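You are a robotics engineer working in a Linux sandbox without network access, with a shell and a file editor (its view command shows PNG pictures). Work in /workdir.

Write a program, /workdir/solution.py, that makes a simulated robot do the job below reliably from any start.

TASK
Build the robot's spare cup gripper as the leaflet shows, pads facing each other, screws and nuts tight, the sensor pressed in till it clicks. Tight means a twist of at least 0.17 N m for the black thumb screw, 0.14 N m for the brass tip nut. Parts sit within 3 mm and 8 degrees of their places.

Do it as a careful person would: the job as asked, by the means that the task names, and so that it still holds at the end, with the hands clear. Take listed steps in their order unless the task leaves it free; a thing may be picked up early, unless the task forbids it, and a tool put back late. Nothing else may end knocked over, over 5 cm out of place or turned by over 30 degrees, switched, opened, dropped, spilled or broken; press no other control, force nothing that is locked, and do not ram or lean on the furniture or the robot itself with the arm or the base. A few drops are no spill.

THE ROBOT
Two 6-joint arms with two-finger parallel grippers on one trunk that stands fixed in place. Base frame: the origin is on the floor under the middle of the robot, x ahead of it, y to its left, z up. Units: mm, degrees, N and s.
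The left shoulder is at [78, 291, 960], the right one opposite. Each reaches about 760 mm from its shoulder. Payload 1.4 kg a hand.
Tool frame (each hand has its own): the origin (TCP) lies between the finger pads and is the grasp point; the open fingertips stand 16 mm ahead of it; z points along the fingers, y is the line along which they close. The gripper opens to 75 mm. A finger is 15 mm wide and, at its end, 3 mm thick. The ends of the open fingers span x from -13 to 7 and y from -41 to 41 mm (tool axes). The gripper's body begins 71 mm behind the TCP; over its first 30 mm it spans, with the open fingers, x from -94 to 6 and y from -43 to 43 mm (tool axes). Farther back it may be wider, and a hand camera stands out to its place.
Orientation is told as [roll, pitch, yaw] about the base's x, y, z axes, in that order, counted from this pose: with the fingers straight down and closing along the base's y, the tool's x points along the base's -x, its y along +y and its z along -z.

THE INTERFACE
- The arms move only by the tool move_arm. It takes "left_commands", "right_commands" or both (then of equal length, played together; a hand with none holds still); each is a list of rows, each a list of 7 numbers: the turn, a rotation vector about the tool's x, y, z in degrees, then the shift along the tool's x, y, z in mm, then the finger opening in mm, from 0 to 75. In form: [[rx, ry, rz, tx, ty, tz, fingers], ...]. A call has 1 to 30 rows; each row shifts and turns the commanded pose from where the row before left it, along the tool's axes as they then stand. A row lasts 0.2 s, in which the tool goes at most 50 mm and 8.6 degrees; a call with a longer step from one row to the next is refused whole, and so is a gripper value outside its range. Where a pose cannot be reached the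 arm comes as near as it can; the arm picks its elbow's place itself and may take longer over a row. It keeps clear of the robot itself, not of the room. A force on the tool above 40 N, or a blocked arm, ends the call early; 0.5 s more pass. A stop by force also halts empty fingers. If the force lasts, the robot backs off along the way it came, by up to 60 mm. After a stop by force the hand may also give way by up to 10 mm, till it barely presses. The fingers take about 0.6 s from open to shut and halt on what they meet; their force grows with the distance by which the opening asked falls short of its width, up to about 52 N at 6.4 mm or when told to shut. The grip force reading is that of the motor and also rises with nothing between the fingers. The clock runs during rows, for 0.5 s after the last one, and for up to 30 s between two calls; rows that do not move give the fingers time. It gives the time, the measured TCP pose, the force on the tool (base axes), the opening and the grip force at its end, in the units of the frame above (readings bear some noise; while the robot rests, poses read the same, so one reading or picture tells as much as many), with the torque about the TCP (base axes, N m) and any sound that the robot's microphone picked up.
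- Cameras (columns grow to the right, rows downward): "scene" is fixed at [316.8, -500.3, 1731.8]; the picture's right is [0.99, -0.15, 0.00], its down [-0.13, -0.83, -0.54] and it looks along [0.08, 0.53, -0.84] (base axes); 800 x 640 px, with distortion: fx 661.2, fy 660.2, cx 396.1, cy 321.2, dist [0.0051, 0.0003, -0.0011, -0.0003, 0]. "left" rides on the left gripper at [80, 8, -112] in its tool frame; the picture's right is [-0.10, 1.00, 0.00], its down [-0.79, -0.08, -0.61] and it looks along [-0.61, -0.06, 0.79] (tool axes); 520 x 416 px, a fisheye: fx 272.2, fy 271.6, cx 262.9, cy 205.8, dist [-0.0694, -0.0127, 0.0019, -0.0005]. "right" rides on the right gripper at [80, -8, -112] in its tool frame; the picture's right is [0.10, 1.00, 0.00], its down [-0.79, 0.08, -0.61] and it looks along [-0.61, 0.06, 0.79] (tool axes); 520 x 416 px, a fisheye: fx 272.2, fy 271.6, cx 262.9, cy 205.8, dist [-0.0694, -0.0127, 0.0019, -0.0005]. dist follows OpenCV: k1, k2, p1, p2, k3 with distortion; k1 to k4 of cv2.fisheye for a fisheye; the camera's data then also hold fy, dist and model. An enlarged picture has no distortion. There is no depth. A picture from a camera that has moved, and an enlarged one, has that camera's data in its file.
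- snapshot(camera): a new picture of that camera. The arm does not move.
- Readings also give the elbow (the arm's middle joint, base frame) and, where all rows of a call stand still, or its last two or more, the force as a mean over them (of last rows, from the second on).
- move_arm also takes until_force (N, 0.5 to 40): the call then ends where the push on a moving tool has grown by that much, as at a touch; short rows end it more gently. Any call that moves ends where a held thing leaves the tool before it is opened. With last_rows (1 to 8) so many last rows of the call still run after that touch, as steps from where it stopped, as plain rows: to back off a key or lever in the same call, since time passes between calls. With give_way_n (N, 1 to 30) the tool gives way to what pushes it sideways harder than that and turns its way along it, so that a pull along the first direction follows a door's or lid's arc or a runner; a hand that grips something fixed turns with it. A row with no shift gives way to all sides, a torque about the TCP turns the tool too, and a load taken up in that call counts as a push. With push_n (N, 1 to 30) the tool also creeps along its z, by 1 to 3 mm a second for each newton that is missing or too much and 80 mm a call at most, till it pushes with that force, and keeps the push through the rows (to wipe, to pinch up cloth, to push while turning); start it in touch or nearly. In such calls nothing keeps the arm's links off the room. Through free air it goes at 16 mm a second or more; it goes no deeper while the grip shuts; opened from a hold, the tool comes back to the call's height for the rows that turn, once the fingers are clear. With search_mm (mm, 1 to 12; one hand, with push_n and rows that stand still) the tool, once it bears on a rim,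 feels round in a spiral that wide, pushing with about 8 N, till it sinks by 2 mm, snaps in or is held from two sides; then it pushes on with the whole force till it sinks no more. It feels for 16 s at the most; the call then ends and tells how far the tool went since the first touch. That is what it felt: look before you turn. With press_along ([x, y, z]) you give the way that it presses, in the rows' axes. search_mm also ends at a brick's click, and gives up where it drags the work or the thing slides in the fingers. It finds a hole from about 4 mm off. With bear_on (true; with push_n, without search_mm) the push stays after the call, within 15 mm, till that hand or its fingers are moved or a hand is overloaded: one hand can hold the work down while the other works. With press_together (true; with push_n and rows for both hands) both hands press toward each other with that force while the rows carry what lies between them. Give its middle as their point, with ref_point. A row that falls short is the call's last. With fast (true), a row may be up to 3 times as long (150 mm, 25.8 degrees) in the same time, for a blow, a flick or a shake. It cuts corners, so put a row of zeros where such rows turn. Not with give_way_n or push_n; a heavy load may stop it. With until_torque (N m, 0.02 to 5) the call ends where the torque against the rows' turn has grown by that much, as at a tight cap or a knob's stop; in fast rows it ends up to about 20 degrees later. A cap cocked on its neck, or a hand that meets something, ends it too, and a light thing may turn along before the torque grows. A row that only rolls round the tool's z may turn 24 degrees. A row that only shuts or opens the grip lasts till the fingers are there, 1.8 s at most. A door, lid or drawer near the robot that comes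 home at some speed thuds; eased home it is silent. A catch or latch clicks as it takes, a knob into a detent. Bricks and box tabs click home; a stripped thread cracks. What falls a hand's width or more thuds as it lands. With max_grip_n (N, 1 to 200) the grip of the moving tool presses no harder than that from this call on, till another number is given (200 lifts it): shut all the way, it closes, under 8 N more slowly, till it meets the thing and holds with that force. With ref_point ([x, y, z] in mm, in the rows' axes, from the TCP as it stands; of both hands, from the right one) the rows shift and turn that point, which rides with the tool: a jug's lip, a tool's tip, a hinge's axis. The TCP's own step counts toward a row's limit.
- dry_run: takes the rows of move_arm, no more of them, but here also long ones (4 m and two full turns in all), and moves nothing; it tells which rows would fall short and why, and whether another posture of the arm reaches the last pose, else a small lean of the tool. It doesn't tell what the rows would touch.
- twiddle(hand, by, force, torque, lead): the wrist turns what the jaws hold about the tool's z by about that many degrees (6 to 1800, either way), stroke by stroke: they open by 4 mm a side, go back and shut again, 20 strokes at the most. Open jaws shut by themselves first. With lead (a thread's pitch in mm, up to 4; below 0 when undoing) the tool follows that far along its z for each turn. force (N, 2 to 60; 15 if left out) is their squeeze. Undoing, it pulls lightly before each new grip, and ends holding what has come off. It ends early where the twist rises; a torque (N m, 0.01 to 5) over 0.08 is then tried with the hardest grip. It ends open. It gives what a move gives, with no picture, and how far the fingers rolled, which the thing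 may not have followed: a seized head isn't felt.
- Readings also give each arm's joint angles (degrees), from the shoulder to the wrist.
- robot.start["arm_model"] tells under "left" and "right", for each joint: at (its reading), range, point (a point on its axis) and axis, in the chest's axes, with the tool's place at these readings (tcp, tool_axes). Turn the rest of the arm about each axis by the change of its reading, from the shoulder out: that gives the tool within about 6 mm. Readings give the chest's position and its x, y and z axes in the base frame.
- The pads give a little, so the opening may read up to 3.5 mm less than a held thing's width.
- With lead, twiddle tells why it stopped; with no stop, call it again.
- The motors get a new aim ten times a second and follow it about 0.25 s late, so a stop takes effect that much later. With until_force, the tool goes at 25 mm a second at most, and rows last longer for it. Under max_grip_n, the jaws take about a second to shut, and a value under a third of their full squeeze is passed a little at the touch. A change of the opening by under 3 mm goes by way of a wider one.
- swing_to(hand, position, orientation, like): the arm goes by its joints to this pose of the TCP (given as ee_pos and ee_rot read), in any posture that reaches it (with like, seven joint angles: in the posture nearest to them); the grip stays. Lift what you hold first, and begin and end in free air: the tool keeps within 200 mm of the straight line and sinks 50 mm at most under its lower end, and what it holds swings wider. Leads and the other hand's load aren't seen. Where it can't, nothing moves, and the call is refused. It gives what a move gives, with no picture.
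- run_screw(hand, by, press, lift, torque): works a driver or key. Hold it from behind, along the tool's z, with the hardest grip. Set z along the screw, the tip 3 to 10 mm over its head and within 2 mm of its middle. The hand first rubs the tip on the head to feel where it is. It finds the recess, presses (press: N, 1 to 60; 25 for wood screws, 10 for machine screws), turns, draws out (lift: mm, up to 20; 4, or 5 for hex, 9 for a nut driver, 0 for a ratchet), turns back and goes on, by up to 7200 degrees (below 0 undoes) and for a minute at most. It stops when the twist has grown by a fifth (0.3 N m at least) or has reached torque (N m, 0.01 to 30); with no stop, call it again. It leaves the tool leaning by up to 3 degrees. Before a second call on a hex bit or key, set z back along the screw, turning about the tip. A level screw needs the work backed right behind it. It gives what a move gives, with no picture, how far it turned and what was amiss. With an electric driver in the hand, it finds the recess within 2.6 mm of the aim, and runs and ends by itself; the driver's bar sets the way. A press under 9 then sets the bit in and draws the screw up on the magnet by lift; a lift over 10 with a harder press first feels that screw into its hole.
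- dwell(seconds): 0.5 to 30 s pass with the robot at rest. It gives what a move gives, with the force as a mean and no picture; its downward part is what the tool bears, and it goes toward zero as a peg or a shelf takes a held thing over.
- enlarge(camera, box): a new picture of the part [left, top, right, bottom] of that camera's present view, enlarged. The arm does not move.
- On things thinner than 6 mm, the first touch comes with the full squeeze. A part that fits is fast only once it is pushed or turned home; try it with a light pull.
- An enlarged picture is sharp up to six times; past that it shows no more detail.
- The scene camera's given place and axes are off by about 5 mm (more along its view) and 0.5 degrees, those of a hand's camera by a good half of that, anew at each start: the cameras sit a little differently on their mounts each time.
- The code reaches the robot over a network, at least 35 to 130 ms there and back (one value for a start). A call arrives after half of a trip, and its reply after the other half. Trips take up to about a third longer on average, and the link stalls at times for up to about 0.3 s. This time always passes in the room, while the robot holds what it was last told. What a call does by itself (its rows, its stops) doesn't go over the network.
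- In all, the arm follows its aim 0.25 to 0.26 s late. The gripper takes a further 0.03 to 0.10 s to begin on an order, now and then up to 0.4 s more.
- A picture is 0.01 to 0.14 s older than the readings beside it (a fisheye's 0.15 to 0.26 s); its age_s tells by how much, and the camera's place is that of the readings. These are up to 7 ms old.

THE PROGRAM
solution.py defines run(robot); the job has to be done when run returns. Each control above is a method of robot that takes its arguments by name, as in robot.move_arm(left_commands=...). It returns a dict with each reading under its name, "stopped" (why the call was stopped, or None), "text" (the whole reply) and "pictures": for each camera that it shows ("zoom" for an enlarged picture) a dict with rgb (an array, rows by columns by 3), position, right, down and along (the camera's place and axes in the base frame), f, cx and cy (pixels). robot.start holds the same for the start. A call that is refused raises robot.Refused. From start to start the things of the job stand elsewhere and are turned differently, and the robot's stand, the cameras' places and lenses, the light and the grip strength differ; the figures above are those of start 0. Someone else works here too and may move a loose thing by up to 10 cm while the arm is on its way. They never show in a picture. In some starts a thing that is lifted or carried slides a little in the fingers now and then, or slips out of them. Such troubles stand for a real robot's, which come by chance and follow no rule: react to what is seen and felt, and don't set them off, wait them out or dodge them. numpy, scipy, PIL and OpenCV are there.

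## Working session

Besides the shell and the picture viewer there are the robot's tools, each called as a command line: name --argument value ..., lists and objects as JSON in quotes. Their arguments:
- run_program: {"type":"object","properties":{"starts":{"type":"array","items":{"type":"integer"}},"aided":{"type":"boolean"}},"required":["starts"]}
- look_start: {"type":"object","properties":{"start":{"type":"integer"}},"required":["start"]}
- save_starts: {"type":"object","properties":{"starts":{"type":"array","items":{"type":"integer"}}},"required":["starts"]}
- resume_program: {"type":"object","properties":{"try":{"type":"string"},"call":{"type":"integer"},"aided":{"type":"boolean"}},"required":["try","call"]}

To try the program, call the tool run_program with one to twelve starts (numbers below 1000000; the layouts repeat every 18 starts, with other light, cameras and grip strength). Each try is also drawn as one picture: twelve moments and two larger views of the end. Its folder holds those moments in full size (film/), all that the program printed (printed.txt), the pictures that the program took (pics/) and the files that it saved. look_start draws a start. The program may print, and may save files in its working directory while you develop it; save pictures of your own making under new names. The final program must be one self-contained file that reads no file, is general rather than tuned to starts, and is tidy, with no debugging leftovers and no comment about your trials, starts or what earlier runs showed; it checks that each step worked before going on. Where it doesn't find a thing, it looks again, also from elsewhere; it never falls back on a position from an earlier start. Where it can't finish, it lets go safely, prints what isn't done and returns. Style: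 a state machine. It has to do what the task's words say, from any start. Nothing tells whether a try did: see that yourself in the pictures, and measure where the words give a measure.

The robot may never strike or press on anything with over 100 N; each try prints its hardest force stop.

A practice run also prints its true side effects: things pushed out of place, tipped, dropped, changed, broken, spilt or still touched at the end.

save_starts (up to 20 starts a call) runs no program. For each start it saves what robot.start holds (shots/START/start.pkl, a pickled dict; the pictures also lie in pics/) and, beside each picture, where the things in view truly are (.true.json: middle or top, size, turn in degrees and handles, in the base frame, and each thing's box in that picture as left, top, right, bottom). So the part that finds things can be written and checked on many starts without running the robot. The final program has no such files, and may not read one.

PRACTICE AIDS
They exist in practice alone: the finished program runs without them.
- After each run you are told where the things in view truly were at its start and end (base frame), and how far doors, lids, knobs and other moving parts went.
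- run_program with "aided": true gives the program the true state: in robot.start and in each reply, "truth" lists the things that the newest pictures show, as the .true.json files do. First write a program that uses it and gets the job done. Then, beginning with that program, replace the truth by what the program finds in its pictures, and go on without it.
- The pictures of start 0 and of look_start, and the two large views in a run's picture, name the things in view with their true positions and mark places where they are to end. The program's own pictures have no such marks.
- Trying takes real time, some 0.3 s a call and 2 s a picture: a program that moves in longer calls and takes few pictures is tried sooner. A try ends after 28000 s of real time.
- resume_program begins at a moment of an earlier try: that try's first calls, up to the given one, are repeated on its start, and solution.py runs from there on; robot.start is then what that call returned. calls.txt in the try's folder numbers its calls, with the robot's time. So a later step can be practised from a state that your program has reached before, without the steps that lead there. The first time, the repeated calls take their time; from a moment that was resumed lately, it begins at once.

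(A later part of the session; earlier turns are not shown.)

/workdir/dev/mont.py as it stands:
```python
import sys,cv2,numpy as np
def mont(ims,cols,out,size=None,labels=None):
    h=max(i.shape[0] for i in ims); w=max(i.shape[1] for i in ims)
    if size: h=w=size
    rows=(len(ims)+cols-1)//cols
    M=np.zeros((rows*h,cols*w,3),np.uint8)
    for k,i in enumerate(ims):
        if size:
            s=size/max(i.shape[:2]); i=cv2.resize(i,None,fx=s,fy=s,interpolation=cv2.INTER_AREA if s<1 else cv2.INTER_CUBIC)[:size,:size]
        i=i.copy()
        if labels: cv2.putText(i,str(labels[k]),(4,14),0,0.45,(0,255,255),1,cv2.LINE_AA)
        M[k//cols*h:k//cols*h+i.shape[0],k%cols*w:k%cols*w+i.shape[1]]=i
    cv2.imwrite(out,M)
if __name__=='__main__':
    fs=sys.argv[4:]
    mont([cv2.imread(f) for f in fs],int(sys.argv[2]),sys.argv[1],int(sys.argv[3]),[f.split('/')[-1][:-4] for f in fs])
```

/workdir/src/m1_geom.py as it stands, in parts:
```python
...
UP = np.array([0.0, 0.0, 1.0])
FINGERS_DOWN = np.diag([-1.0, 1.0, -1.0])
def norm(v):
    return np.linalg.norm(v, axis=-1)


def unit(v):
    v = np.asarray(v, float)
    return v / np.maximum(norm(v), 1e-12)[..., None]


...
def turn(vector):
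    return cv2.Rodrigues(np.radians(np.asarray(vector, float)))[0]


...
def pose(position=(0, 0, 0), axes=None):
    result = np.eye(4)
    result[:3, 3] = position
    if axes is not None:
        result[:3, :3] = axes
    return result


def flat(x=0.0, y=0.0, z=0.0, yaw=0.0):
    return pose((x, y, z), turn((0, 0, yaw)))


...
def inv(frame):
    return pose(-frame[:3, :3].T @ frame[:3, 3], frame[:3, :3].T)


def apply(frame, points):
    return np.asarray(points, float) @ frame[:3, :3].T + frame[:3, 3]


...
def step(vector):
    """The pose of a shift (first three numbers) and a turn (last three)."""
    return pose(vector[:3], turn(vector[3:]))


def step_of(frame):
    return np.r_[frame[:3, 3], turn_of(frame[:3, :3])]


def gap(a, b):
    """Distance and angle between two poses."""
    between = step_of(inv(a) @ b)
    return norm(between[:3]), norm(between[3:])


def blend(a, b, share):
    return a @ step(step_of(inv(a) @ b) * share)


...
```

```bash
cd /workdir/src && cat > m2_kin.py <<'EOF'
from m1_geom import *


# ----------------------------------------------------------------------------
# Kinematics of one arm
# ----------------------------------------------------------------------------

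class Chain:
    """Forward and inverse kinematics, from the arm model that the robot reports."""

    MOVING = [0, 1, 3, 4, 5, 6]
    SQUARE = np.array([0.0, 0, 90, 90, 90, 0])

    def __init__(self, model, chest):
        self.limits = np.array(model["range"])[self.MOVING]
        self.zero = np.array(model["at"])[self.MOVING]
        self.points = np.array(model["point"])[self.MOVING] + chest
        self.axes = unit(np.array(model["axis"])[self.MOVING])
        self.tool = pose(np.add(model["tcp"], chest),
                         Rotation.from_matrix(np.transpose(model["tool_axes"])).as_matrix())
        self.tool, self.points, self.axes = self.forward(self.SQUARE)
        self.zero = self.SQUARE
        self.base = np.r_[self.points[0, :2], self.points[1, 2]]
        self.signs = np.sign([self.axes[0, 2], self.axes[4, 0], self.axes[5, 2]])
        wrist = np.r_[self.points[5, :2], self.points[4, 2]]
        forearm = self.points[3] - self.points[2]
        self.wrist_in_tool = apply(inv(self.tool), wrist)
        self.shoulder_out = self.points[1, 0] - self.points[0, 0]
        self.upper_length = norm(self.points[2] - self.points[1])
        self.fore_length = norm(forearm)
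        self.fore_rise = np.arctan2(forearm[2], forearm[0])
        self.wrist_length = self.points[3, 2] - wrist[2]

    def forward(self, joints):
        """The tool's pose, and a point on and the direction of each joint's axis."""
        carried, points, axes = np.eye(4), [], []
        for point, axis, angle in zip(self.points, self.axes, joints - self.zero):
            points.append(apply(carried, point))
            axes.append(carried[:3, :3] @ axis)
            rotation = turn(axis * angle)
            carried = carried @ pose(point - rotation @ point, rotation)
        return carried @ self.tool, np.array(points), np.array(axes)

    def inverse(self, tools):
        """Joint angles for many tool poses, and the degrees that each has to spare (below 0: out of reach)."""
        tools = np.asarray(tools).reshape(-1, 4, 4)
        wrist = tools[:, :3, :3] @ self.wrist_in_tool + tools[:, :3, 3] - self.base
        heading = np.arctan2(wrist[:, 1], wrist[:, 0])
        out = np.stack([np.cos(heading), np.sin(heading), 0 * heading], 1)
        side = np.stack([-out[:, 1], out[:, 0], 0 * heading], 1)
        along = tools[:, :3, 2]
        lean = np.arctan2((along * out).sum(1), -along[:, 2])
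        swing = np.arcsin(np.clip((along * side).sum(1), -1, 1))
        cross_axis = out * np.cos(lean)[:, None] + UP * np.sin(lean)[:, None]
        roll = np.arctan2(-(cross_axis * tools[:, :3, 1]).sum(1), -(cross_axis * tools[:, :3, 0]).sum(1))
        far = norm(wrist[:, :2]) - self.shoulder_out - self.wrist_length * np.sin(lean)
        high = wrist[:, 2] + self.wrist_length * np.cos(lean)
        upper, fore = self.upper_length, self.fore_length
        cosine = (far ** 2 + high ** 2 - upper ** 2 - fore ** 2) / (2 * upper * fore)
        bend = np.arccos(np.clip(cosine, -1, 1))
        shoulder = np.arctan2(far, high) - np.arctan2(fore * np.sin(bend), upper + fore * np.cos(bend))
        elbow = bend + self.fore_rise
        joints = np.degrees(np.stack([heading * self.signs[0], shoulder, elbow, np.pi - lean - shoulder - elbow,
                                      np.pi / 2 + swing * self.signs[1], roll * self.signs[2]], 1))
        spare = np.minimum(joints - self.limits[:, 0], self.limits[:, 1] - joints).min(1)
        stretch = (upper + fore - np.hypot(far, high)) * 0.6
        return joints, np.minimum(np.minimum(spare, stretch), (norm(wrist[:, :2]) - 110) * 0.5)
EOF
cat > m3_shapes.py <<'EOF'
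from m1_geom import *


# ----------------------------------------------------------------------------
# Shapes: edges to match in pictures, convex blocks that hide edges and need clearance
# ----------------------------------------------------------------------------

def rect(x0, x1, y0, y1, radius=0.0):
    corners = [(x1, y1), (x0, y1), (x0, y0), (x1, y0)]
    if not radius:
        return np.array(corners, float)
    arcs = []
    for k, (corner, inward) in enumerate(zip(corners, [(-1, -1), (1, -1), (1, 1), (-1, 1)])):
        angles = np.radians(np.linspace(0, 90, 7) + 90 * k)
        arcs.append(corner + radius * (np.array(inward) + np.c_[np.cos(angles), np.sin(angles)]))
    return np.vstack(arcs)


def square(side, x=0.0, y=0.0):
    return rect(x - side / 2, x + side / 2, y - side / 2, y + side / 2)


def circle(radius, x=0.0, y=0.0, count=60):
    angles = np.linspace(0, 2 * np.pi, count, endpoint=False)
    return np.c_[x + radius * np.cos(angles), y + radius * np.sin(angles)]


def raised(outline, z):
    return np.c_[outline, np.full(len(outline), float(z))]


class Shape:
    def __init__(self, name):
        self.name = name
        self.paths, self.barrels, self.blocks, self.faces = [], [], [], []
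        self.cache = {}

    def line(self, *points):
        self.paths.append(np.array(points, float))

    def rim(self, outline, z):
        self.line(*raised(np.vstack([outline, outline[:1]]), z))

    def uprights(self, outline, z0, z1):
        for x, y in outline:
            self.line((x, y, z0), (x, y, z1))

    def hull(self, points):
        hull = ConvexHull(points)
        self.blocks.append((hull.points[hull.vertices], np.unique(hull.equations.round(5), axis=0)))

    def block(self, outline, z0, z1, top=None):
        self.hull(np.vstack([raised(outline, z0), raised(outline if top is None else top, z1)]))

    def box(self, outline, z0, z1):
        self.block(outline, z0, z1)
        self.rim(outline, z0)
        self.rim(outline, z1)
        self.uprights(outline, z0, z1)

    def pierced(self, outer, inner, z0, z1):
        """Four blocks round a rectangular opening."""
        low, high = inner.min(0), inner.max(0)
        for axis in (0, 1):
            for clamp, limit in ((np.minimum, low[axis]), (np.maximum, high[axis])):
                part = outer.copy()
                part[:, axis] = clamp(part[:, axis], limit)
                self.block(part, z0, z1)

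    def barrel(self, radius, z0, z1, x=0.0, y=0.0):
        self.barrels.append((np.array([x, y]), radius, z0, z1))
        self.block(circle(radius, x, y, 20), z0, z1)

    def face(self, colour, outline, z):
        """A patch of known colour, for telling things apart."""
        self.faces.append((colour, raised(outline, z)))

    def corners(self):
        return np.vstack([points for points, _ in self.blocks])

    def planes(self):
        if "planes" not in self.cache:
            sizes = [len(planes) for _, planes in self.blocks]
            self.cache["planes"] = (np.vstack([planes for _, planes in self.blocks]).astype(np.float32),
                                    np.cumsum([0] + sizes[:-1]))
        return self.cache["planes"]

    def distance(self, points):
        """A lower bound on how far each point lies outside; below 0 inside."""
        planes, firsts = self.planes()
        heights = np.asarray(points, np.float32) @ planes[:, :3].T + planes[:, 3]
        return np.maximum.reduceat(heights, firsts, axis=-1).min(-1)

    def hides(self, points, eye, grow):
        """Which of the points this shape, grown by so much, hides from the eye."""
        planes, firsts = self.planes()
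        heights = points.astype(np.float32) @ planes[:, :3].T + (planes[:, 3] - np.float32(grow))
        rates = (planes[:, :3] @ eye + planes[:, 3] - grow).astype(np.float32) - heights
        rates[np.abs(rates) < 1e-6] = 1e-6
        crossing = -heights / rates
        enter = np.maximum.reduceat(np.where(rates < 0, crossing, 0), firsts, axis=1)
        leave = np.minimum.reduceat(np.where(rates > 0, crossing, 1), firsts, axis=1)
        return (np.maximum(enter, 0) < np.minimum(leave, 1)).any(1)

    def edge_points(self, eye, spacing):
        """Points on the edges that the eye sees, their directions and the number of their edge."""
        spacing = 2 ** (round(2 * np.log2(spacing)) / 2)
        if spacing not in self.cache:
            self.cache[spacing] = [along_path(path, spacing) for path in self.paths]
        strands = list(self.cache[spacing])
        for centre, radius, z0, z1 in self.barrels:
            away = eye[:2] - centre
            opening = np.arccos(min(1.0, radius / max(norm(away), 1e-6)))
            for angle in np.arctan2(away[1], away[0]) + np.array([opening, -opening]):
                x, y = centre + radius * np.array([np.cos(angle), np.sin(angle)])
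                strands.append(along_path(np.array([(x, y, z0), (x, y, z1)]), spacing))
        points = np.vstack([strand[0] for strand in strands])
        directions = np.vstack([strand[1] for strand in strands])
        numbers = np.repeat(np.arange(len(strands)), [len(strand[0]) for strand in strands])
        across = norm(np.cross(directions, unit(points - eye)))
        seen = (np.arange(len(points)) * 0.618 % 1 < across + 0.1) & (across > 0.15)
        seen[seen] = ~self.hides(points[seen], eye, -0.06)
        return points[seen], directions[seen], numbers[seen]


def along_path(path, spacing):
    legs = np.diff(path, axis=0)
    ends = np.r_[0, np.cumsum(norm(legs))]
    count = max(int(round(ends[-1] / spacing)), 8 if len(path) > 8 else 1)
    at = (np.arange(count) + 0.5) * ends[-1] / count
    leg = np.searchsorted(ends, at) - 1
    directions = unit(legs)[leg]
    return path[leg] + directions * (at - ends[leg])[:, None], directions
EOF
cat > m5_vision.py <<'EOF'
from m3_shapes import *


# ----------------------------------------------------------------------------
# Pictures, and fitting shapes to their edges
# ----------------------------------------------------------------------------

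class View:
    """An enlarged picture, and its camera's pose in the frame that things are told in."""

    def __init__(self, picture, camera):
        self.rgb = np.asarray(picture["rgb"])
        self.f = picture["f"]
        self.centre = np.array([picture["cx"], picture["cy"]]) - 0.5
        self.size = np.array(self.rgb.shape[1::-1])
        self.camera = camera
        self.tone = cv2.GaussianBlur(np.log(self.rgb.astype(np.float32) + 40), (0, 0), 0.7)
        self.cache = {}

    def project(self, points):
        local = apply(inv(self.camera), points)
        return local[..., :2] / np.maximum(local[..., 2:], 1.0) * self.f + self.centre

    def rays(self, pixels):
        slopes = (np.asarray(pixels, float) - self.centre) / self.f
        return np.concatenate([slopes, np.ones_like(slopes[..., :1])], -1) @ self.camera[:3, :3].T

    def at_height(self, pixels, z):
        rays = self.rays(pixels)
        return self.camera[:3, 3] + rays * (z - self.camera[2, 3]) / np.minimum(rays[..., 2:], -1e-3)

    def inside(self, pixels, border=3):
        return ((pixels > border) & (pixels < self.size - 1 - border)).all(-1)

    def mm_per_pixel(self, point):
        return max(apply(inv(self.camera), point)[2], 30.0) / self.f


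def sample(image, pixels):
    grid = np.ascontiguousarray(pixels, np.float32).reshape(len(pixels), -1, 2)
    values = cv2.remap(image, grid, None, cv2.INTER_LINEAR, borderMode=cv2.BORDER_REPLICATE)
    return values.reshape(pixels.shape[:-1] + image.shape[2:])


class Outline:
    """The edge points of a rigid group of shapes that one view shows."""

    def __init__(self, view, group, frame, blockers=(), spacing=7.0):
        self.view = view
        eye = view.camera[:3, 3]
        placed = [(shape, frame @ place, 0.6) for shape, place in group]
        points, directions, numbers = [], [], []
        for index, (shape, place) in enumerate(group):
            world = frame @ place
            mm = view.mm_per_pixel(apply(world, shape.corners().mean(0)))
            local, along, edge = shape.edge_points(apply(inv(world), eye), spacing * mm)
            spots = apply(world, local)
            seen = view.inside(view.project(spots))
            for other, where, grow in placed[:index] + placed[index + 1:] + list(blockers):
                if seen.any():
                    back = inv(where)
                    seen[seen] = ~other.hides(apply(back, spots[seen]), apply(back, eye), grow)
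            points.append(apply(place, local[seen]))
            directions.append(along[seen] @ place[:3, :3].T)
            numbers.append(edge[seen] + 1000 * index)
        self.points, self.directions, self.numbers = np.vstack(points), np.vstack(directions), np.concatenate(numbers)

    def pixels(self, frame):
        return self.view.project(apply(frame, self.points))

    def scan(self, frame, reach):
        """Measure the edge strength along each point's normal, up to reach pixels either way."""
        self.origins = self.pixels(frame)
        tangents = unit(self.view.project(apply(frame, self.points + 0.1 * self.directions)) - self.origins)
        self.normals = tangents[:, ::-1] * [1, -1]
        self.reach = int(np.ceil(reach))
        offsets = np.arange(-self.reach - 1, self.reach + 2, dtype=np.float32)
        line = self.origins[:, None] + offsets[:, None] * self.normals[:, None]
        before, middle, after = (sample(self.view.tone, line + side * tangents[:, None]) for side in (-1.5, 0, 1.5))
        profile = (before + middle + after) / 3
        across = norm(profile[:, 2:] - profile[:, :-2]) / 2
        along = norm(after - before)[:, 1:-1] / 3
        self.strength = across * self.view.inside(line[:, 1:-1], 1)
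        self.quality = self.strength ** 2 / (self.strength ** 2 + 6 * along ** 2 + 0.03 ** 2)

    def peaks(self, count=4):
        """The offsets and qualities of the best few edges on each normal."""
        left, here, right = self.strength[:, :-2], self.strength[:, 1:-1], self.strength[:, 2:]
        nearby = cv2.dilate(self.strength.astype(np.float32), np.ones((1, 9), np.uint8))[:, 1:-1]
        quality = self.quality[:, 1:-1] * ((here > left) & (here >= right)) * np.minimum(1, 1.5 * here / (nearby + 1e-6))
        fraction = np.clip(0.5 * (right - left) / np.maximum(2 * here - left - right, 1e-6), -0.5, 0.5)
        best = np.argsort(-quality, axis=1)[:, :count]
        return best + 1 - self.reach + np.take_along_axis(fraction, best, 1), np.take_along_axis(quality, best, 1)

    def moved(self, frame):
        return ((self.pixels(frame) - self.origins) * self.normals).sum(1)

    def jacobian(self, frame):
        """How many pixels each point moves along its normal for a step of the frame."""
        to_camera = inv(self.view.camera) @ frame
        local = apply(to_camera, self.points)
        depth = local[:, 2:]
        pull = np.c_[self.normals, -(self.normals * local[:, :2]).sum(1, keepdims=True) / depth] * self.view.f / depth
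        pull = pull @ to_camera[:3, :3]
        return np.c_[pull, np.radians(np.cross(self.points, pull))]


class Fit:
    def __init__(self, frame, score=0.0, count=0, information=None):
        self.frame, self.score, self.count = frame, score, count
        self.information = np.zeros((6, 6)) if information is None else information


def fit(views, group, frame, slack, blockers=(), reaches=(10, 4), anchor=None, spacing=7.0):
    """Refine the pose of a group of shapes. slack tells how far each of its six steps may stray from anchor."""
    anchor = frame if anchor is None else anchor
    stiffness = np.diag(1 / np.square(slack)) if np.ndim(slack) == 1 else slack
    for reach in reaches:
        outlines = [Outline(view, group, frame, blockers, spacing) for view in views]
        outlines = [outline for outline in outlines if len(outline.points) > 3]
        if sum(len(outline.points) for outline in outlines) < 10:
            return Fit(frame)
        for outline in outlines:
            outline.scan(frame, reach + 2)
        offsets, quality = (np.vstack(part) for part in zip(*(outline.peaks() for outline in outlines)))
        jacobian = np.vstack([outline.jacobian(frame) for outline in outlines])
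        for width in np.geomspace(max(reach / 2, 1.0), max(reach / 8, 0.7), 7):
            misses = offsets - np.concatenate([outline.moved(frame) for outline in outlines])[:, None]
            votes = quality * np.exp(-0.5 * (misses / width) ** 2)
            support = votes.sum(1)
            weights = support / (support + 0.3) / (2 * width) ** 2
            miss = (votes * misses).sum(1) / (support + 1e-9)
            information = jacobian.T @ (jacobian * weights[:, None])
            pull = jacobian.T @ (weights * miss) - stiffness @ step_of(inv(anchor) @ frame)
            frame = frame @ step(np.linalg.solve(information + stiffness, pull))
    score = (quality * np.exp(-0.5 * (misses / 1.2) ** 2)).max(1).mean()
    return Fit(frame, float(score), len(miss), information)


def sweep(views, group, frame, steps, blockers=(), blur=2.0, spacing=9.0):
    """How well the edges match after each of many small steps of the frame."""
    total, count = np.zeros(len(steps)), 0
    for view in views:
        outline = Outline(view, group, frame, blockers, spacing)
        if len(outline.points) < 4:
            continue
        pixels = outline.pixels(frame)
        tangents = view.project(apply(frame, outline.points + 0.1 * outline.directions)) - pixels
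        bins = np.round(np.arctan2(tangents[:, 1], tangents[:, 0]) / np.pi * 8).astype(int) % 8
        flow = np.stack([(outline.pixels(frame @ step(0.1 * axis)) - pixels) * 10 for axis in np.eye(6)])
        maps, scale = edge_maps(view, blur)
        spots = ((pixels + np.tensordot(steps, flow, 1) + 0.5) / scale + 1).astype(np.int32)
        columns = np.clip(spots[..., 0], 0, maps.shape[2] - 1)
        rows = np.clip(spots[..., 1], 0, maps.shape[1] - 1)
        total += maps[bins, rows, columns].sum(1)
        count += len(pixels)
    return total / max(count, 12)


def edge_maps(view, blur):
    """For eight directions, how clearly an edge of that direction passes within blur pixels."""
    if "edges" not in view.cache:
        dx, dy = (cv2.Sobel(view.tone, cv2.CV_32F, *order, scale=0.125) for order in ((1, 0), (0, 1)))
        xx, xy, yy = (cv2.GaussianBlur(cv2.transform(a * b, np.ones((1, 3))), (0, 0), 0.8)
                      for a, b in ((dx, dx), (dx, dy), (dy, dy)))
        view.cache["edges"] = []
        for angle in np.arange(8) * np.pi / 8:
            sine, cosine = float(np.sin(angle)), float(np.cos(angle))
            across = sine * sine * xx - 2 * sine * cosine * xy + cosine * cosine * yy
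            view.cache["edges"].append(across / (across + 5 * (xx + yy - across) + 0.04 ** 2))
    blur = int(round(blur))
    scale = max(1, blur // 2)
    if blur not in view.cache:
        kernel = np.ones((blur // 2 * 2 + 1,) * 2, np.uint8)
        maps = [cv2.resize(cv2.dilate(edges, kernel), None, fx=1 / scale, fy=1 / scale, interpolation=cv2.INTER_AREA)
                for edges in view.cache["edges"]]
        view.cache[blur] = np.stack([np.pad(cv2.GaussianBlur(m, (0, 0), 0.4 * blur / scale), 1) for m in maps])
    return view.cache[blur], scale
EOF
cd /workdir && cat > dev/util.py <<'EOF'
import sys, pickle, json, glob, os, time
sys.path.insert(0,'/workdir/src'); sys.path.insert(0,'/workdir/dev')
from m2_kin import *
from m5_vision import *
from mont import mont
np.set_printoptions(precision=2,suppress=True,linewidth=170)
def rpose(r,h): return pose(r[h+'_ee_pos'],Rotation.from_euler('xyz',r[h+'_ee_rot'],degrees=True).as_matrix()@FINGERS_DOWN)
def campose(p): return pose(p['position'],Rotation.from_matrix(np.array([p['right'],p['down'],p['along']]).T).as_matrix())
def loadpic(f):
    p=json.load(open(f[:-4]+'.json')); p['rgb']=cv2.imread(f)[:,:,::-1].copy(); return p
def bgr(v): return np.ascontiguousarray(v.rgb[:,:,::-1])
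def draw(v,group,frame,im=None,col=(0,255,0),blockers=(),s=1,spacing=4):
    if im is None:
        im=bgr(v)
        if s!=1: im=cv2.resize(im,None,fx=s,fy=s,interpolation=cv2.INTER_CUBIC)
    o=Outline(v,group,frame,blockers,spacing)
    for p in (o.pixels(frame)+.5)*s-.5: cv2.circle(im,(int(p[0]*16),int(p[1]*16)),8,col,-1,cv2.LINE_AA,4)
    return im
def fishbox(p,pts,minsize=87):
    x=pts[:,:2]/pts[:,2:]; r=norm(x); th=np.arctan(r); d=p['dist']
    td=th*(1+d[0]*th**2+d[1]*th**4+d[2]*th**6+d[3]*th**8)
    px=x*(td/r)[:,None]*[p['f'],p['fy']]+[p['cx'],p['cy']]
    lo,hi=px.min(0),px.max(0); c=(lo+hi)/2; h=np.maximum((hi-lo)/2,minsize/2)
    b=np.r_[c-h,c+h]; return [int(v) for v in np.clip(b,0,[520,416,520,416])]
class Simple:
    def __init__(s,robot,h,log):
        s.robot,s.h,s.log=robot,h,log; s.r=robot.start; s.C=rpose(s.r,h); s.g=75
        s.chain=Chain(s.r['arm_model'][h],np.array(s.r['chest position'])); s.fish=s.r['pictures'][h]
        s.mount=inv(s.C)@campose(s.fish)
    def go(s,B,g=None,stepmm=30,ang=7,still=1,**kw):
        if g is not None: s.g=g
        d,a=gap(s.C,B); n=int(max(1,np.ceil(d/stepmm),np.ceil(a/ang)))
        P=[blend(s.C,B,i/n) for i in range(n+1)]+[B]*still
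        rows=[]
        for A,Bb in zip(P,P[1:]):
            v=step_of(inv(A)@Bb); rows.append([*map(float,v[3:]),*map(float,v[:3]),float(s.g)])
        for i in range(0,len(rows),30):
            s.r=s.robot.move_arm(**{s.h+'_commands':rows[i:i+30]},**kw)
            if s.r['stopped']: print('STOP',s.r['stopped'])
        s.C=B; return s.r
    def zoom(s,pts,tag='',minsize=87):
        cam=rpose(s.r,s.h)@s.mount
        box=fishbox(s.fish,apply(inv(cam),pts),minsize)
        p=s.robot.enlarge(camera=s.h,box=box)['pictures']['zoom']
        s.log.append(dict(hand=s.h,tag=tag,pic=p,box=box,cmd=s.C,read={k:v for k,v in s.r.items() if k!='pictures'}))
    def tool(s,p,lean=0,roll=0,side=0):
        head=np.degrees(np.arctan2(p[1]-s.chain.base[1],p[0]-s.chain.base[0]))
        return pose(p,turn((0,0,head))@turn((0,-lean,0))@turn((side,0,0))@turn((0,0,roll))@FINGERS_DOWN)
EOF
python3 - <<'EOF'
import sys; sys.path.insert(0,'/workdir/dev')
from util import *
s=pickle.load(open('shots/3/start.pkl','rb'))
for h in ('left','right'):
    c=Chain(s['arm_model'][h],np.array(s['chest position']))
    for q in ([20,30,60,40,70,30],[-50,10,100,-20,130,-100]):
        print(c.inverse(c.forward(np.array(q,float))[0]))
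EOF
cat > solution.py <<'EOF'
import sys; sys.path.insert(0,'/workdir/dev')
from util import *
def run(robot):
    log=[]; rng=np.random.default_rng(1)
    H=flat(478,150,810,90)
    pts=apply(H,[[x,y,z] for x in (-135,135) for y in (-70,50) for z in (-70,0)])
    arms={h:Simple(robot,h,log) for h in ('left','right')}
    for h,a in arms.items():
        sy=1 if h=='left' else -1
        a.go(a.tool([250,sy*560,960]))
    p=robot.start['pictures']['scene']; px=apply(inv(campose(p)),pts); px=px[:,:2]/px[:,2:]*p['f']+[p['cx'],p['cy']]
    log.append(dict(hand='scene',pic=robot.enlarge(camera='scene',box=[int(v) for v in np.r_[px.min(0),px.max(0)]])['pictures']['zoom']))
    for h,a in arms.items():
        sy=1 if h=='left' else -1
        a.go(a.tool([350,sy*200,960]))
        n=0
        while n<(45 if h=='left' else 35):
            p=[rng.uniform(300,600),150+rng.uniform(-330,250),rng.uniform(890,980)]
            T=a.tool(p,rng.uniform(-5,45),rng.uniform(-110,110),rng.uniform(-15,15))
            path=[blend(a.C,T,t) for t in np.linspace(0,1,12)]
            if a.chain.inverse(path)[1].min()<3: continue
            if min((P@a.mount)[2,3] for P in path)<890: continue
            l=apply(inv(T@a.mount),H[:3,3])
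            if l[2]<60 or abs(l[0]/l[2])>1.0 or not -0.7<l[1]/l[2]<0.25: continue
            a.go(T,still=2); a.zoom(pts); n+=1
        T=a.tool([420,150,900],0 if h=='left' else 25)
        for ax in range(6):
            for sg in (1,-1):
                a.go(T@step(np.eye(6)[ax]*sg*8)); a.go(T,still=2); a.zoom(pts,'rev')
        a.go(a.tool([350,sy*200,960])); a.go(a.tool([250,sy*560,960]))
    pickle.dump((robot.start,log),open('log.pkl','wb'))
EOF
```

```text
(array([[20.01, 29.99, 60.02, 39.99, 70.01, 30.01]]), array([24.87]))
(array([[-49.99,  10.  , 100.01, -20.01, 130.01, -99.99]]), array([18.01]))
(array([[20., 30., 60., 40., 70., 30.]]), array([24.86]))
(array([[ -50.  ,    9.99,  100.01,  -20.01,  129.99, -100.  ]]), array([18.]))
```

run_program --starts '[0,18]'

```text
start 0: the program ran to its end; ended at 339 s after 241 calls; force stops 0; side effects: none; picture: runs/005_start0/film.png
truly, at the start (base frame, mm): brass pinion middle [582.0, 383.0, 745.0], turned 159.0 degrees; blue cover middle [380.0, 412.0, 755.0], turned -108.0 degrees; jaw rack middle [506.0, 322.0, 786.0], turned -5.0 degrees; steel dowel middle [345.0, -47.0, 759.0], turned -90.0 degrees; white finger middle [602.0, -27.0, 768.0], turned -149.0 degrees; orange pad middle [590.0, -313.0, 762.0], turned 102.0 degrees; grey tip plate middle [343.0, 100.0, 744.0], turned -174.0 degrees; jaw rack middle [589.0, 526.0, 786.0], turned 101.0 degrees; steel dowel middle [344.0, -97.0, 759.0], turned -90.0 degrees; white finger middle [579.0, -192.0, 768.0], turned -102.0 degrees; orange pad middle [515.0, -313.0, 762.0], turned 151.0 degrees; grey tip plate middle [387.0, 27.0, 744.0], turned -143.0 degrees; cup sensor middle [587.0, 118.0, 750.0], turned -161.0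 degrees; black thumb screw middle [589.0, 227.0, 758.0], turned 81.0 degrees; brass tip nut middle [573.0, -100.0, 747.0], turned -66.0 degrees; black thumb screw middle [472.0, -29.0, 758.0], turned 167.0 degrees
truly, at the end (base frame, mm): brass pinion middle [582.0, 383.0, 745.0], turned 159.0 degrees; blue cover middle [380.0, 412.0, 755.0], turned -108.0 degrees; jaw rack middle [506.0, 322.0, 786.0], turned -5.0 degrees; steel dowel middle [345.0, -47.0, 759.0], turned -90.0 degrees; white finger middle [602.0, -27.0, 768.0], turned -149.0 degrees; orange pad middle [590.0, -313.0, 762.0], turned 102.0 degrees; grey tip plate middle [343.0, 100.0, 744.0], turned -174.0 degrees; jaw rack middle [589.0, 526.0, 786.0], turned 101.0 degrees; steel dowel middle [344.0, -97.0, 759.0], turned -90.0 degrees; white finger middle [579.0, -192.0, 768.0], turned -102.0 degrees; orange pad middle [515.0, -313.0, 762.0], turned 151.0 degrees; grey tip plate middle [387.0, 27.0, 744.0], turned -143.0 degrees; cup sensor middle [587.0, 118.0, 750.0], turned -161.0 degrees; black thumb screw middle [589.0, 227.0, 758.0], turned 81.0 degrees; brass tip nut middle [573.0, -100.0, 747.0], turned -66.0 degrees; black thumb screw middle [472.0, -29.0, 758.0], turned 167.0 degrees

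start 18: the program ran to its end; ended at 342 s after 241 calls; force stops 0; side effects: none; picture: runs/005_start18/film.png
truly, at the start (base frame, mm): brass pinion middle [582.0, 383.0, 745.0], turned 159.0 degrees; blue cover middle [380.0, 412.0, 755.0], turned -108.0 degrees; jaw rack middle [506.0, 322.0, 786.0], turned -5.0 degrees; steel dowel middle [345.0, -47.0, 759.0], turned -90.0 degrees; white finger middle [602.0, -27.0, 768.0], turned -149.0 degrees; orange pad middle [590.0, -313.0, 762.0], turned 102.0 degrees; grey tip plate middle [343.0, 100.0, 744.0], turned -174.0 degrees; jaw rack middle [589.0, 526.0, 786.0], turned 101.0 degrees; steel dowel middle [344.0, -97.0, 759.0], turned -90.0 degrees; white finger middle [579.0, -192.0, 768.0], turned -102.0 degrees; orange pad middle [515.0, -313.0, 762.0], turned 151.0 degrees; grey tip plate middle [387.0, 27.0, 744.0], turned -143.0 degrees; cup sensor middle [587.0, 118.0, 750.0], turned -161.0 degrees; black thumb screw middle [589.0, 227.0, 758.0], turned 81.0 degrees; brass tip nut middle [573.0, -100.0, 747.0], turned -66.0 degrees; black thumb screw middle [472.0, -29.0, 758.0], turned 167.0 degrees
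truly, at the end (base frame, mm): brass pinion middle [582.0, 383.0, 745.0], turned 159.0 degrees; blue cover middle [380.0, 412.0, 755.0], turned -108.0 degrees; jaw rack middle [506.0, 322.0, 786.0], turned -5.0 degrees; steel dowel middle [345.0, -47.0, 759.0], turned -90.0 degrees; white finger middle [602.0, -27.0, 768.0], turned -149.0 degrees; orange pad middle [590.0, -313.0, 762.0], turned 102.0 degrees; grey tip plate middle [343.0, 100.0, 744.0], turned -174.0 degrees; jaw rack middle [589.0, 526.0, 786.0], turned 101.0 degrees; steel dowel middle [344.0, -97.0, 759.0], turned -90.0 degrees; white finger middle [579.0, -192.0, 768.0], turned -102.0 degrees; orange pad middle [515.0, -313.0, 762.0], turned 151.0 degrees; grey tip plate middle [387.0, 27.0, 744.0], turned -143.0 degrees; cup sensor middle [587.0, 118.0, 750.0], turned -161.0 degrees; black thumb screw middle [589.0, 227.0, 758.0], turned 81.0 degrees; brass tip nut middle [573.0, -100.0, 747.0], turned -66.0 degrees; black thumb screw middle [472.0, -29.0, 758.0], turned 167.0 degrees
```

```bash
cd /workdir; ls -la --time-style=full-iso runs/*/log.pkl runs/*/solution.py
```

```text
-rw-r--r-- 1 agent agent      600 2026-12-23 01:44:32.681645797 +0000 runs/001_start0/solution.py
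-rw-r--r-- 1 agent agent  6047426 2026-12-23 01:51:05.262970710 +0000 runs/004_start0/log.pkl
-rw-r--r-- 1 agent agent     1998 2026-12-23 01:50:35.902972028 +0000 runs/004_start0/solution.py
-rw-r--r-- 1 agent agent 88997666 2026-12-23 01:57:53.698952367 +0000 runs/005_start0/log.pkl
-rw-r--r-- 1 agent agent     1657 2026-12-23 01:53:37.418694574 +0000 runs/005_start0/solution.py
-rw-r--r-- 1 agent agent 88997534 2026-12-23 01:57:50.970952490 +0000 runs/005_start18/log.pkl
-rw-r--r-- 1 agent agent     1657 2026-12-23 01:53:36.030969529 +0000 runs/005_start18/solution.py
```

```bash
cd /workdir; df -h . | tail -1; cat > dev/dims.py <<'EOF'
from util import *
def refine(build,P,free,obs,iters=3,reach=5,slack=(30,30,30,10,10,10),verbose=True,minscore=0.3):
    """obs: list of dict(views, frame, blockers). build(P)->group"""
    P=dict(P)
    for it in range(iters):
        g=build(P); gs=[build({**P,k:P[k]+1e-4}) for k in free]
        A=np.eye(len(free))*0.5; b=np.zeros(len(free)); sc=[]
        for o in obs:
            bl=o.get('blockers',()); sl=o.get('slack',slack)
            F=fit(o['views'],g,o['frame'],sl,bl,reaches=(6,3),anchor=o.get('anchor')); o['frame']=F.frame; o['score']=F.score; sc.append(F.score)
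            if F.score<minscore: continue
            Js,Jp,W,M=[],[],[],[]
            for v in o['views']:
                ol=Outline(v,g,F.frame,bl,4)
                if len(ol.points)<5: continue
                ol.scan(F.frame,reach+2); off,q=ol.peaks()
                w=q*np.exp(-.5*(off/(reach/2))**2); k=w.argmax(1); m=off[np.arange(len(k)),k]; w=w.max(1)
                from scipy.spatial import cKDTree
                J=[]
                for g2 in gs:
                    eye=apply(inv(F.frame),v.camera[:3,3]); pts=[]
                    for sh,pl in g2:
                        mm=v.mm_per_pixel(apply(F.frame@pl,sh.corners().mean(0)))
                        sh.hides=lambda p,e,gr: np.zeros(len(p),bool)
                        pts.append(apply(pl,sh.edge_points(apply(inv(pl),eye),4*mm)[0]))
                    pts=np.vstack(pts); d,i=cKDTree(pts).query(ol.points)
                    J.append(((v.project(apply(F.frame,pts[i]))-ol.origins)*ol.normals).sum(1)/1e-4*(d<2e-3))
                Jp.append(np.array(J).T); Js.append(ol.jacobian(F.frame)); W.append(w); M.append(m)
            if not Js: continue
            Js,Jp,W,M=np.vstack(Js),np.vstack(Jp),np.concatenate(W),np.concatenate(M)
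            Hs=np.linalg.inv(Js.T@(Js*W[:,None])+np.diag(1/np.square(sl))); C=Jp.T@(Js*W[:,None])
            A+=Jp.T@(Jp*W[:,None])-C@Hs@C.T; b+=Jp.T@(W*M)-C@Hs@(Js.T@(W*M))
        d=np.linalg.solve(A,b); sd=np.sqrt(np.diag(np.linalg.inv(A)))
        for k,x in zip(free,d): P[k]+=x
    if verbose: print('score %.2f'%np.median(sc),' '.join('%s=%.2f(%.2f)'%(k,P[k],s) for k,s in zip(free,sd)))
    return P
def grid(*axes): return np.array(list(itertools.product(*axes)),float)
def locate(v,g,frame,rng=30,bl=(),yaws=(0,),slack=(30,30,30,10,10,10)):
    mm=v.mm_per_pixel(frame[:3,3]); best=None
    for yaw in yaws:
        fr=frame@flat(yaw=yaw)
        a=np.arange(-rng,rng+.01,4*mm); S=grid(a,a,[0])@(fr[:3,:3].T@v.camera[:3,:3]).T; S=np.c_[S,0*S]
        s=sweep([v],g,fr,S,bl,blur=5,spacing=14)
        F=fit([v],g,fr@step(S[s.argmax()]),slack,bl,reaches=(16,8,4))
        if best is None or F.score>best.score: best=F
    return best
def fingers(op):
    s=Shape('f')
    for sg in (1,-1):
        s.hull([(x,sg*(op/2+y),z) for z,xs,ys in ((17,(-8,8),(-1,5)),(-72,(-50,8),(-1,30))) for x in xs for y in ys])
    s.hull([(x,y,z) for x in (-94,6) for y in (-60,60) for z in (-68,-100)])
    return s
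EOF
cat > dev/d_house.py <<'EOF'
from dims import *
P=dict(W=28,rad=8,pl=75,pw=19.5,pd=12,sx=102,sr=3.4,dx=86,dy=17,dr=3.4,th=32,pz=64,bl=90,bw=60,sh=3,shz=2,tz=70,L=114)
def build(P):
    globals().update(P); s=Shape('h')
    o=rect(-L,L,-W,W,rad); pk=rect(-pl,pl,-pw,pw)
    s.rim(o,0); s.rim(o,-th); s.rim(pk,0); s.rim(pk,-pd); s.pierced(o,pk,-pd,0); s.block(o,-th,-pd)
    for sg in (1,-1): s.rim(circle(sr,sg*sx),0); s.rim(circle(dr,sg*dx,-sg*dy),0)
    b=rect(-bl,bl,-bw,bw); s.rim(b,-pz); s.rim(b,-tz); s.block(b,-tz,-pz)
    return [(s,np.eye(4))]
if __name__=='__main__':
  for run in ('005_start0','005_start18'):
    st,log=pickle.load(open(f'runs/{run}/log.pkl','rb'))
    obs=[]; g=build(P); t=time.time()
    for e in log:
        v=View(e['pic'],campose(e['pic'])); h=e['hand']
        bl=[(fingers(75),rpose(e['read'],h),3)] if h!='scene' else []
        F=locate(v,g,flat(478,150,810,95),40,bl,yaws=(-4,0,4)); v.cache.clear()
        obs.append(dict(views=[v],frame=F.frame,blockers=bl,score=F.score))
    print(time.time()-t,np.array([o['score'] for o in obs]))
    free=[k for k in P if k not in('L','sh','shz')]
    if run.endswith('t0'):
        P=refine(build,P,free,obs[:80:2],reach=10,minscore=.2)
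    P=refine(build,P,free,obs[:80:2],reach=3); g=build(P)
    for o in obs:
        F=locate(o['views'][0],g,flat(478,150,810,95),40,o['blockers'],yaws=(-4,0,4)); o['frame']=F.frame; o['score']=F.score; o['views'][0].cache.clear(); o['info']=F.information
    print(np.array([o['score'] for o in obs]))
    pickle.dump([(e['hand'],e.get('read'),e.get('cmd'),o['views'][0].camera,o['frame'],o['score'],o['info']) for e,o in zip(log,obs)],open(f'dev/cal_{run}.pkl','wb'))
    mont([draw(o['views'][0],g,o['frame'],blockers=o['blockers']) for o in obs[:60:10]],3,'view/m.png',520)
    del obs,log
EOF
time python3 dev/d_house.py
```

```text
/dev/vda        252G  1.7G   80G   3% /
11.766336917877197 [0.66 0.53 0.6  0.64 0.59 0.65 0.57 0.72 0.77 0.66 0.77 0.59 0.54 0.59 0.76 0.68 0.72 0.7  0.71 0.56 0.6  0.69 0.6  0.71 0.65 0.73 0.47 0.6  0.67 0.63 0.6  0.5  0.61
 0.58 0.64 0.59 0.74 0.58 0.8  0.65 0.61 0.74 0.73 0.58 0.65 0.68 0.69 0.69 0.68 0.68 0.68 0.68 0.68 0.68 0.68 0.68 0.69 0.68 0.52 0.62 0.56 0.6  0.37 0.7  0.63 0.54
 0.57 0.48 0.54 0.65 0.68 0.51 0.46 0.44 0.63 0.49 0.57 0.64 0.64 0.59 0.51 0.65 0.5  0.67 0.6  0.62 0.63 0.65 0.6  0.67 0.7  0.61 0.63 0.66 0.66 0.66 0.66 0.66 0.67
 0.66 0.66 0.68 0.65 0.65 0.65]
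score 0.89 W=28.08(0.01) rad=8.34(0.09) pl=77.88(0.03) pw=19.40(0.01) pd=9.69(0.03) sx=101.87(0.05) sr=3.23(0.03) dx=85.84(0.05) dy=17.06(0.05) dr=2.97(0.03) th=36.83(0.04) pz=61.17(0.04) bl=89.30(0.03) bw=59.07(0.02) tz=69.11(0.05)
score 0.91 W=28.14(0.01) rad=8.31(0.09) pl=77.71(0.03) pw=19.39(0.01) pd=9.75(0.03) sx=101.87(0.05) sr=3.25(0.03) dx=85.87(0.05) dy=17.07(0.05) dr=3.00(0.03) th=37.14(0.04) pz=61.19(0.04) bl=89.36(0.03) bw=59.21(0.02) tz=69.63(0.05)
[0.88 0.88 0.91 0.94 0.93 0.91 0.93 0.88 0.82 0.91 0.88 0.91 0.93 0.93 0.84 0.92 0.83 0.93 0.92 0.91 0.92 0.92 0.91 0.81 0.92 0.89 0.88 0.94 0.92 0.94 0.94 0.93 0.94
 0.94 0.84 0.93 0.86 0.93 0.89 0.91 0.93 0.92 0.92 0.86 0.92 0.92 0.91 0.92 0.91 0.92 0.92 0.92 0.91 0.92 0.92 0.92 0.91 0.92 0.8  0.92 0.91 0.86 0.78 0.87 0.84 0.84
 0.92 0.86 0.91 0.85 0.86 0.86 0.85 0.81 0.88 0.86 0.89 0.78 0.86 0.93 0.45 0.79 0.89 0.9  0.92 0.9  0.93 0.88 0.9  0.76 0.85 0.84 0.87 0.85 0.85 0.85 0.84 0.85 0.85
 0.84 0.85 0.86 0.85 0.85 0.84]
11.074835538864136 [0.84 0.89 0.89 0.94 0.94 0.91 0.92 0.89 0.84 0.91 0.9  0.92 0.93 0.92 0.87 0.92 0.87 0.92 0.91 0.9  0.92 0.91 0.8  0.92 0.88 0.88 0.94 0.92 0.94 0.94 0.92 0.94 0.93
 0.85 0.94 0.87 0.93 0.89 0.9  0.93 0.92 0.93 0.85 0.92 0.93 0.92 0.9  0.9  0.9  0.9  0.9  0.9  0.9  0.9  0.9  0.91 0.9  0.89 0.79 0.92 0.69 0.85 0.78 0.88 0.88 0.79
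 0.92 0.84 0.91 0.85 0.83 0.87 0.77 0.87 0.87 0.84 0.9  0.8  0.86 0.92 0.62 0.48 0.81 0.88 0.92 0.92 0.85 0.93 0.89 0.9  0.81 0.86 0.8  0.86 0.85 0.86 0.85 0.85 0.85
 0.86 0.85 0.87 0.86 0.86 0.87]
score 0.91 W=28.09(0.01) rad=8.19(0.08) pl=77.85(0.03) pw=19.49(0.01) pd=9.76(0.03) sx=101.93(0.04) sr=3.37(0.03) dx=85.92(0.05) dy=17.05(0.05) dr=3.14(0.03) th=37.19(0.04) pz=61.11(0.04) bl=89.37(0.03) bw=59.24(0.02) tz=69.76(0.05)
[0.85 0.88 0.89 0.94 0.94 0.92 0.92 0.89 0.86 0.91 0.89 0.93 0.93 0.92 0.87 0.93 0.88 0.92 0.92 0.9  0.92 0.92 0.81 0.93 0.88 0.87 0.94 0.92 0.94 0.94 0.92 0.94 0.93
 0.86 0.94 0.86 0.93 0.89 0.9  0.93 0.92 0.93 0.85 0.92 0.94 0.93 0.91 0.91 0.91 0.91 0.91 0.91 0.91 0.9  0.91 0.91 0.91 0.9  0.79 0.92 0.68 0.86 0.78 0.88 0.89 0.85
 0.92 0.85 0.91 0.85 0.83 0.87 0.77 0.87 0.87 0.85 0.9  0.82 0.86 0.92 0.62 0.49 0.82 0.88 0.92 0.91 0.87 0.93 0.89 0.9  0.82 0.85 0.81 0.86 0.85 0.86 0.85 0.85 0.85
 0.86 0.85 0.87 0.86 0.86 0.86]
real	0m55.627s
user	1m31.214s
sys	0m0.961s
```

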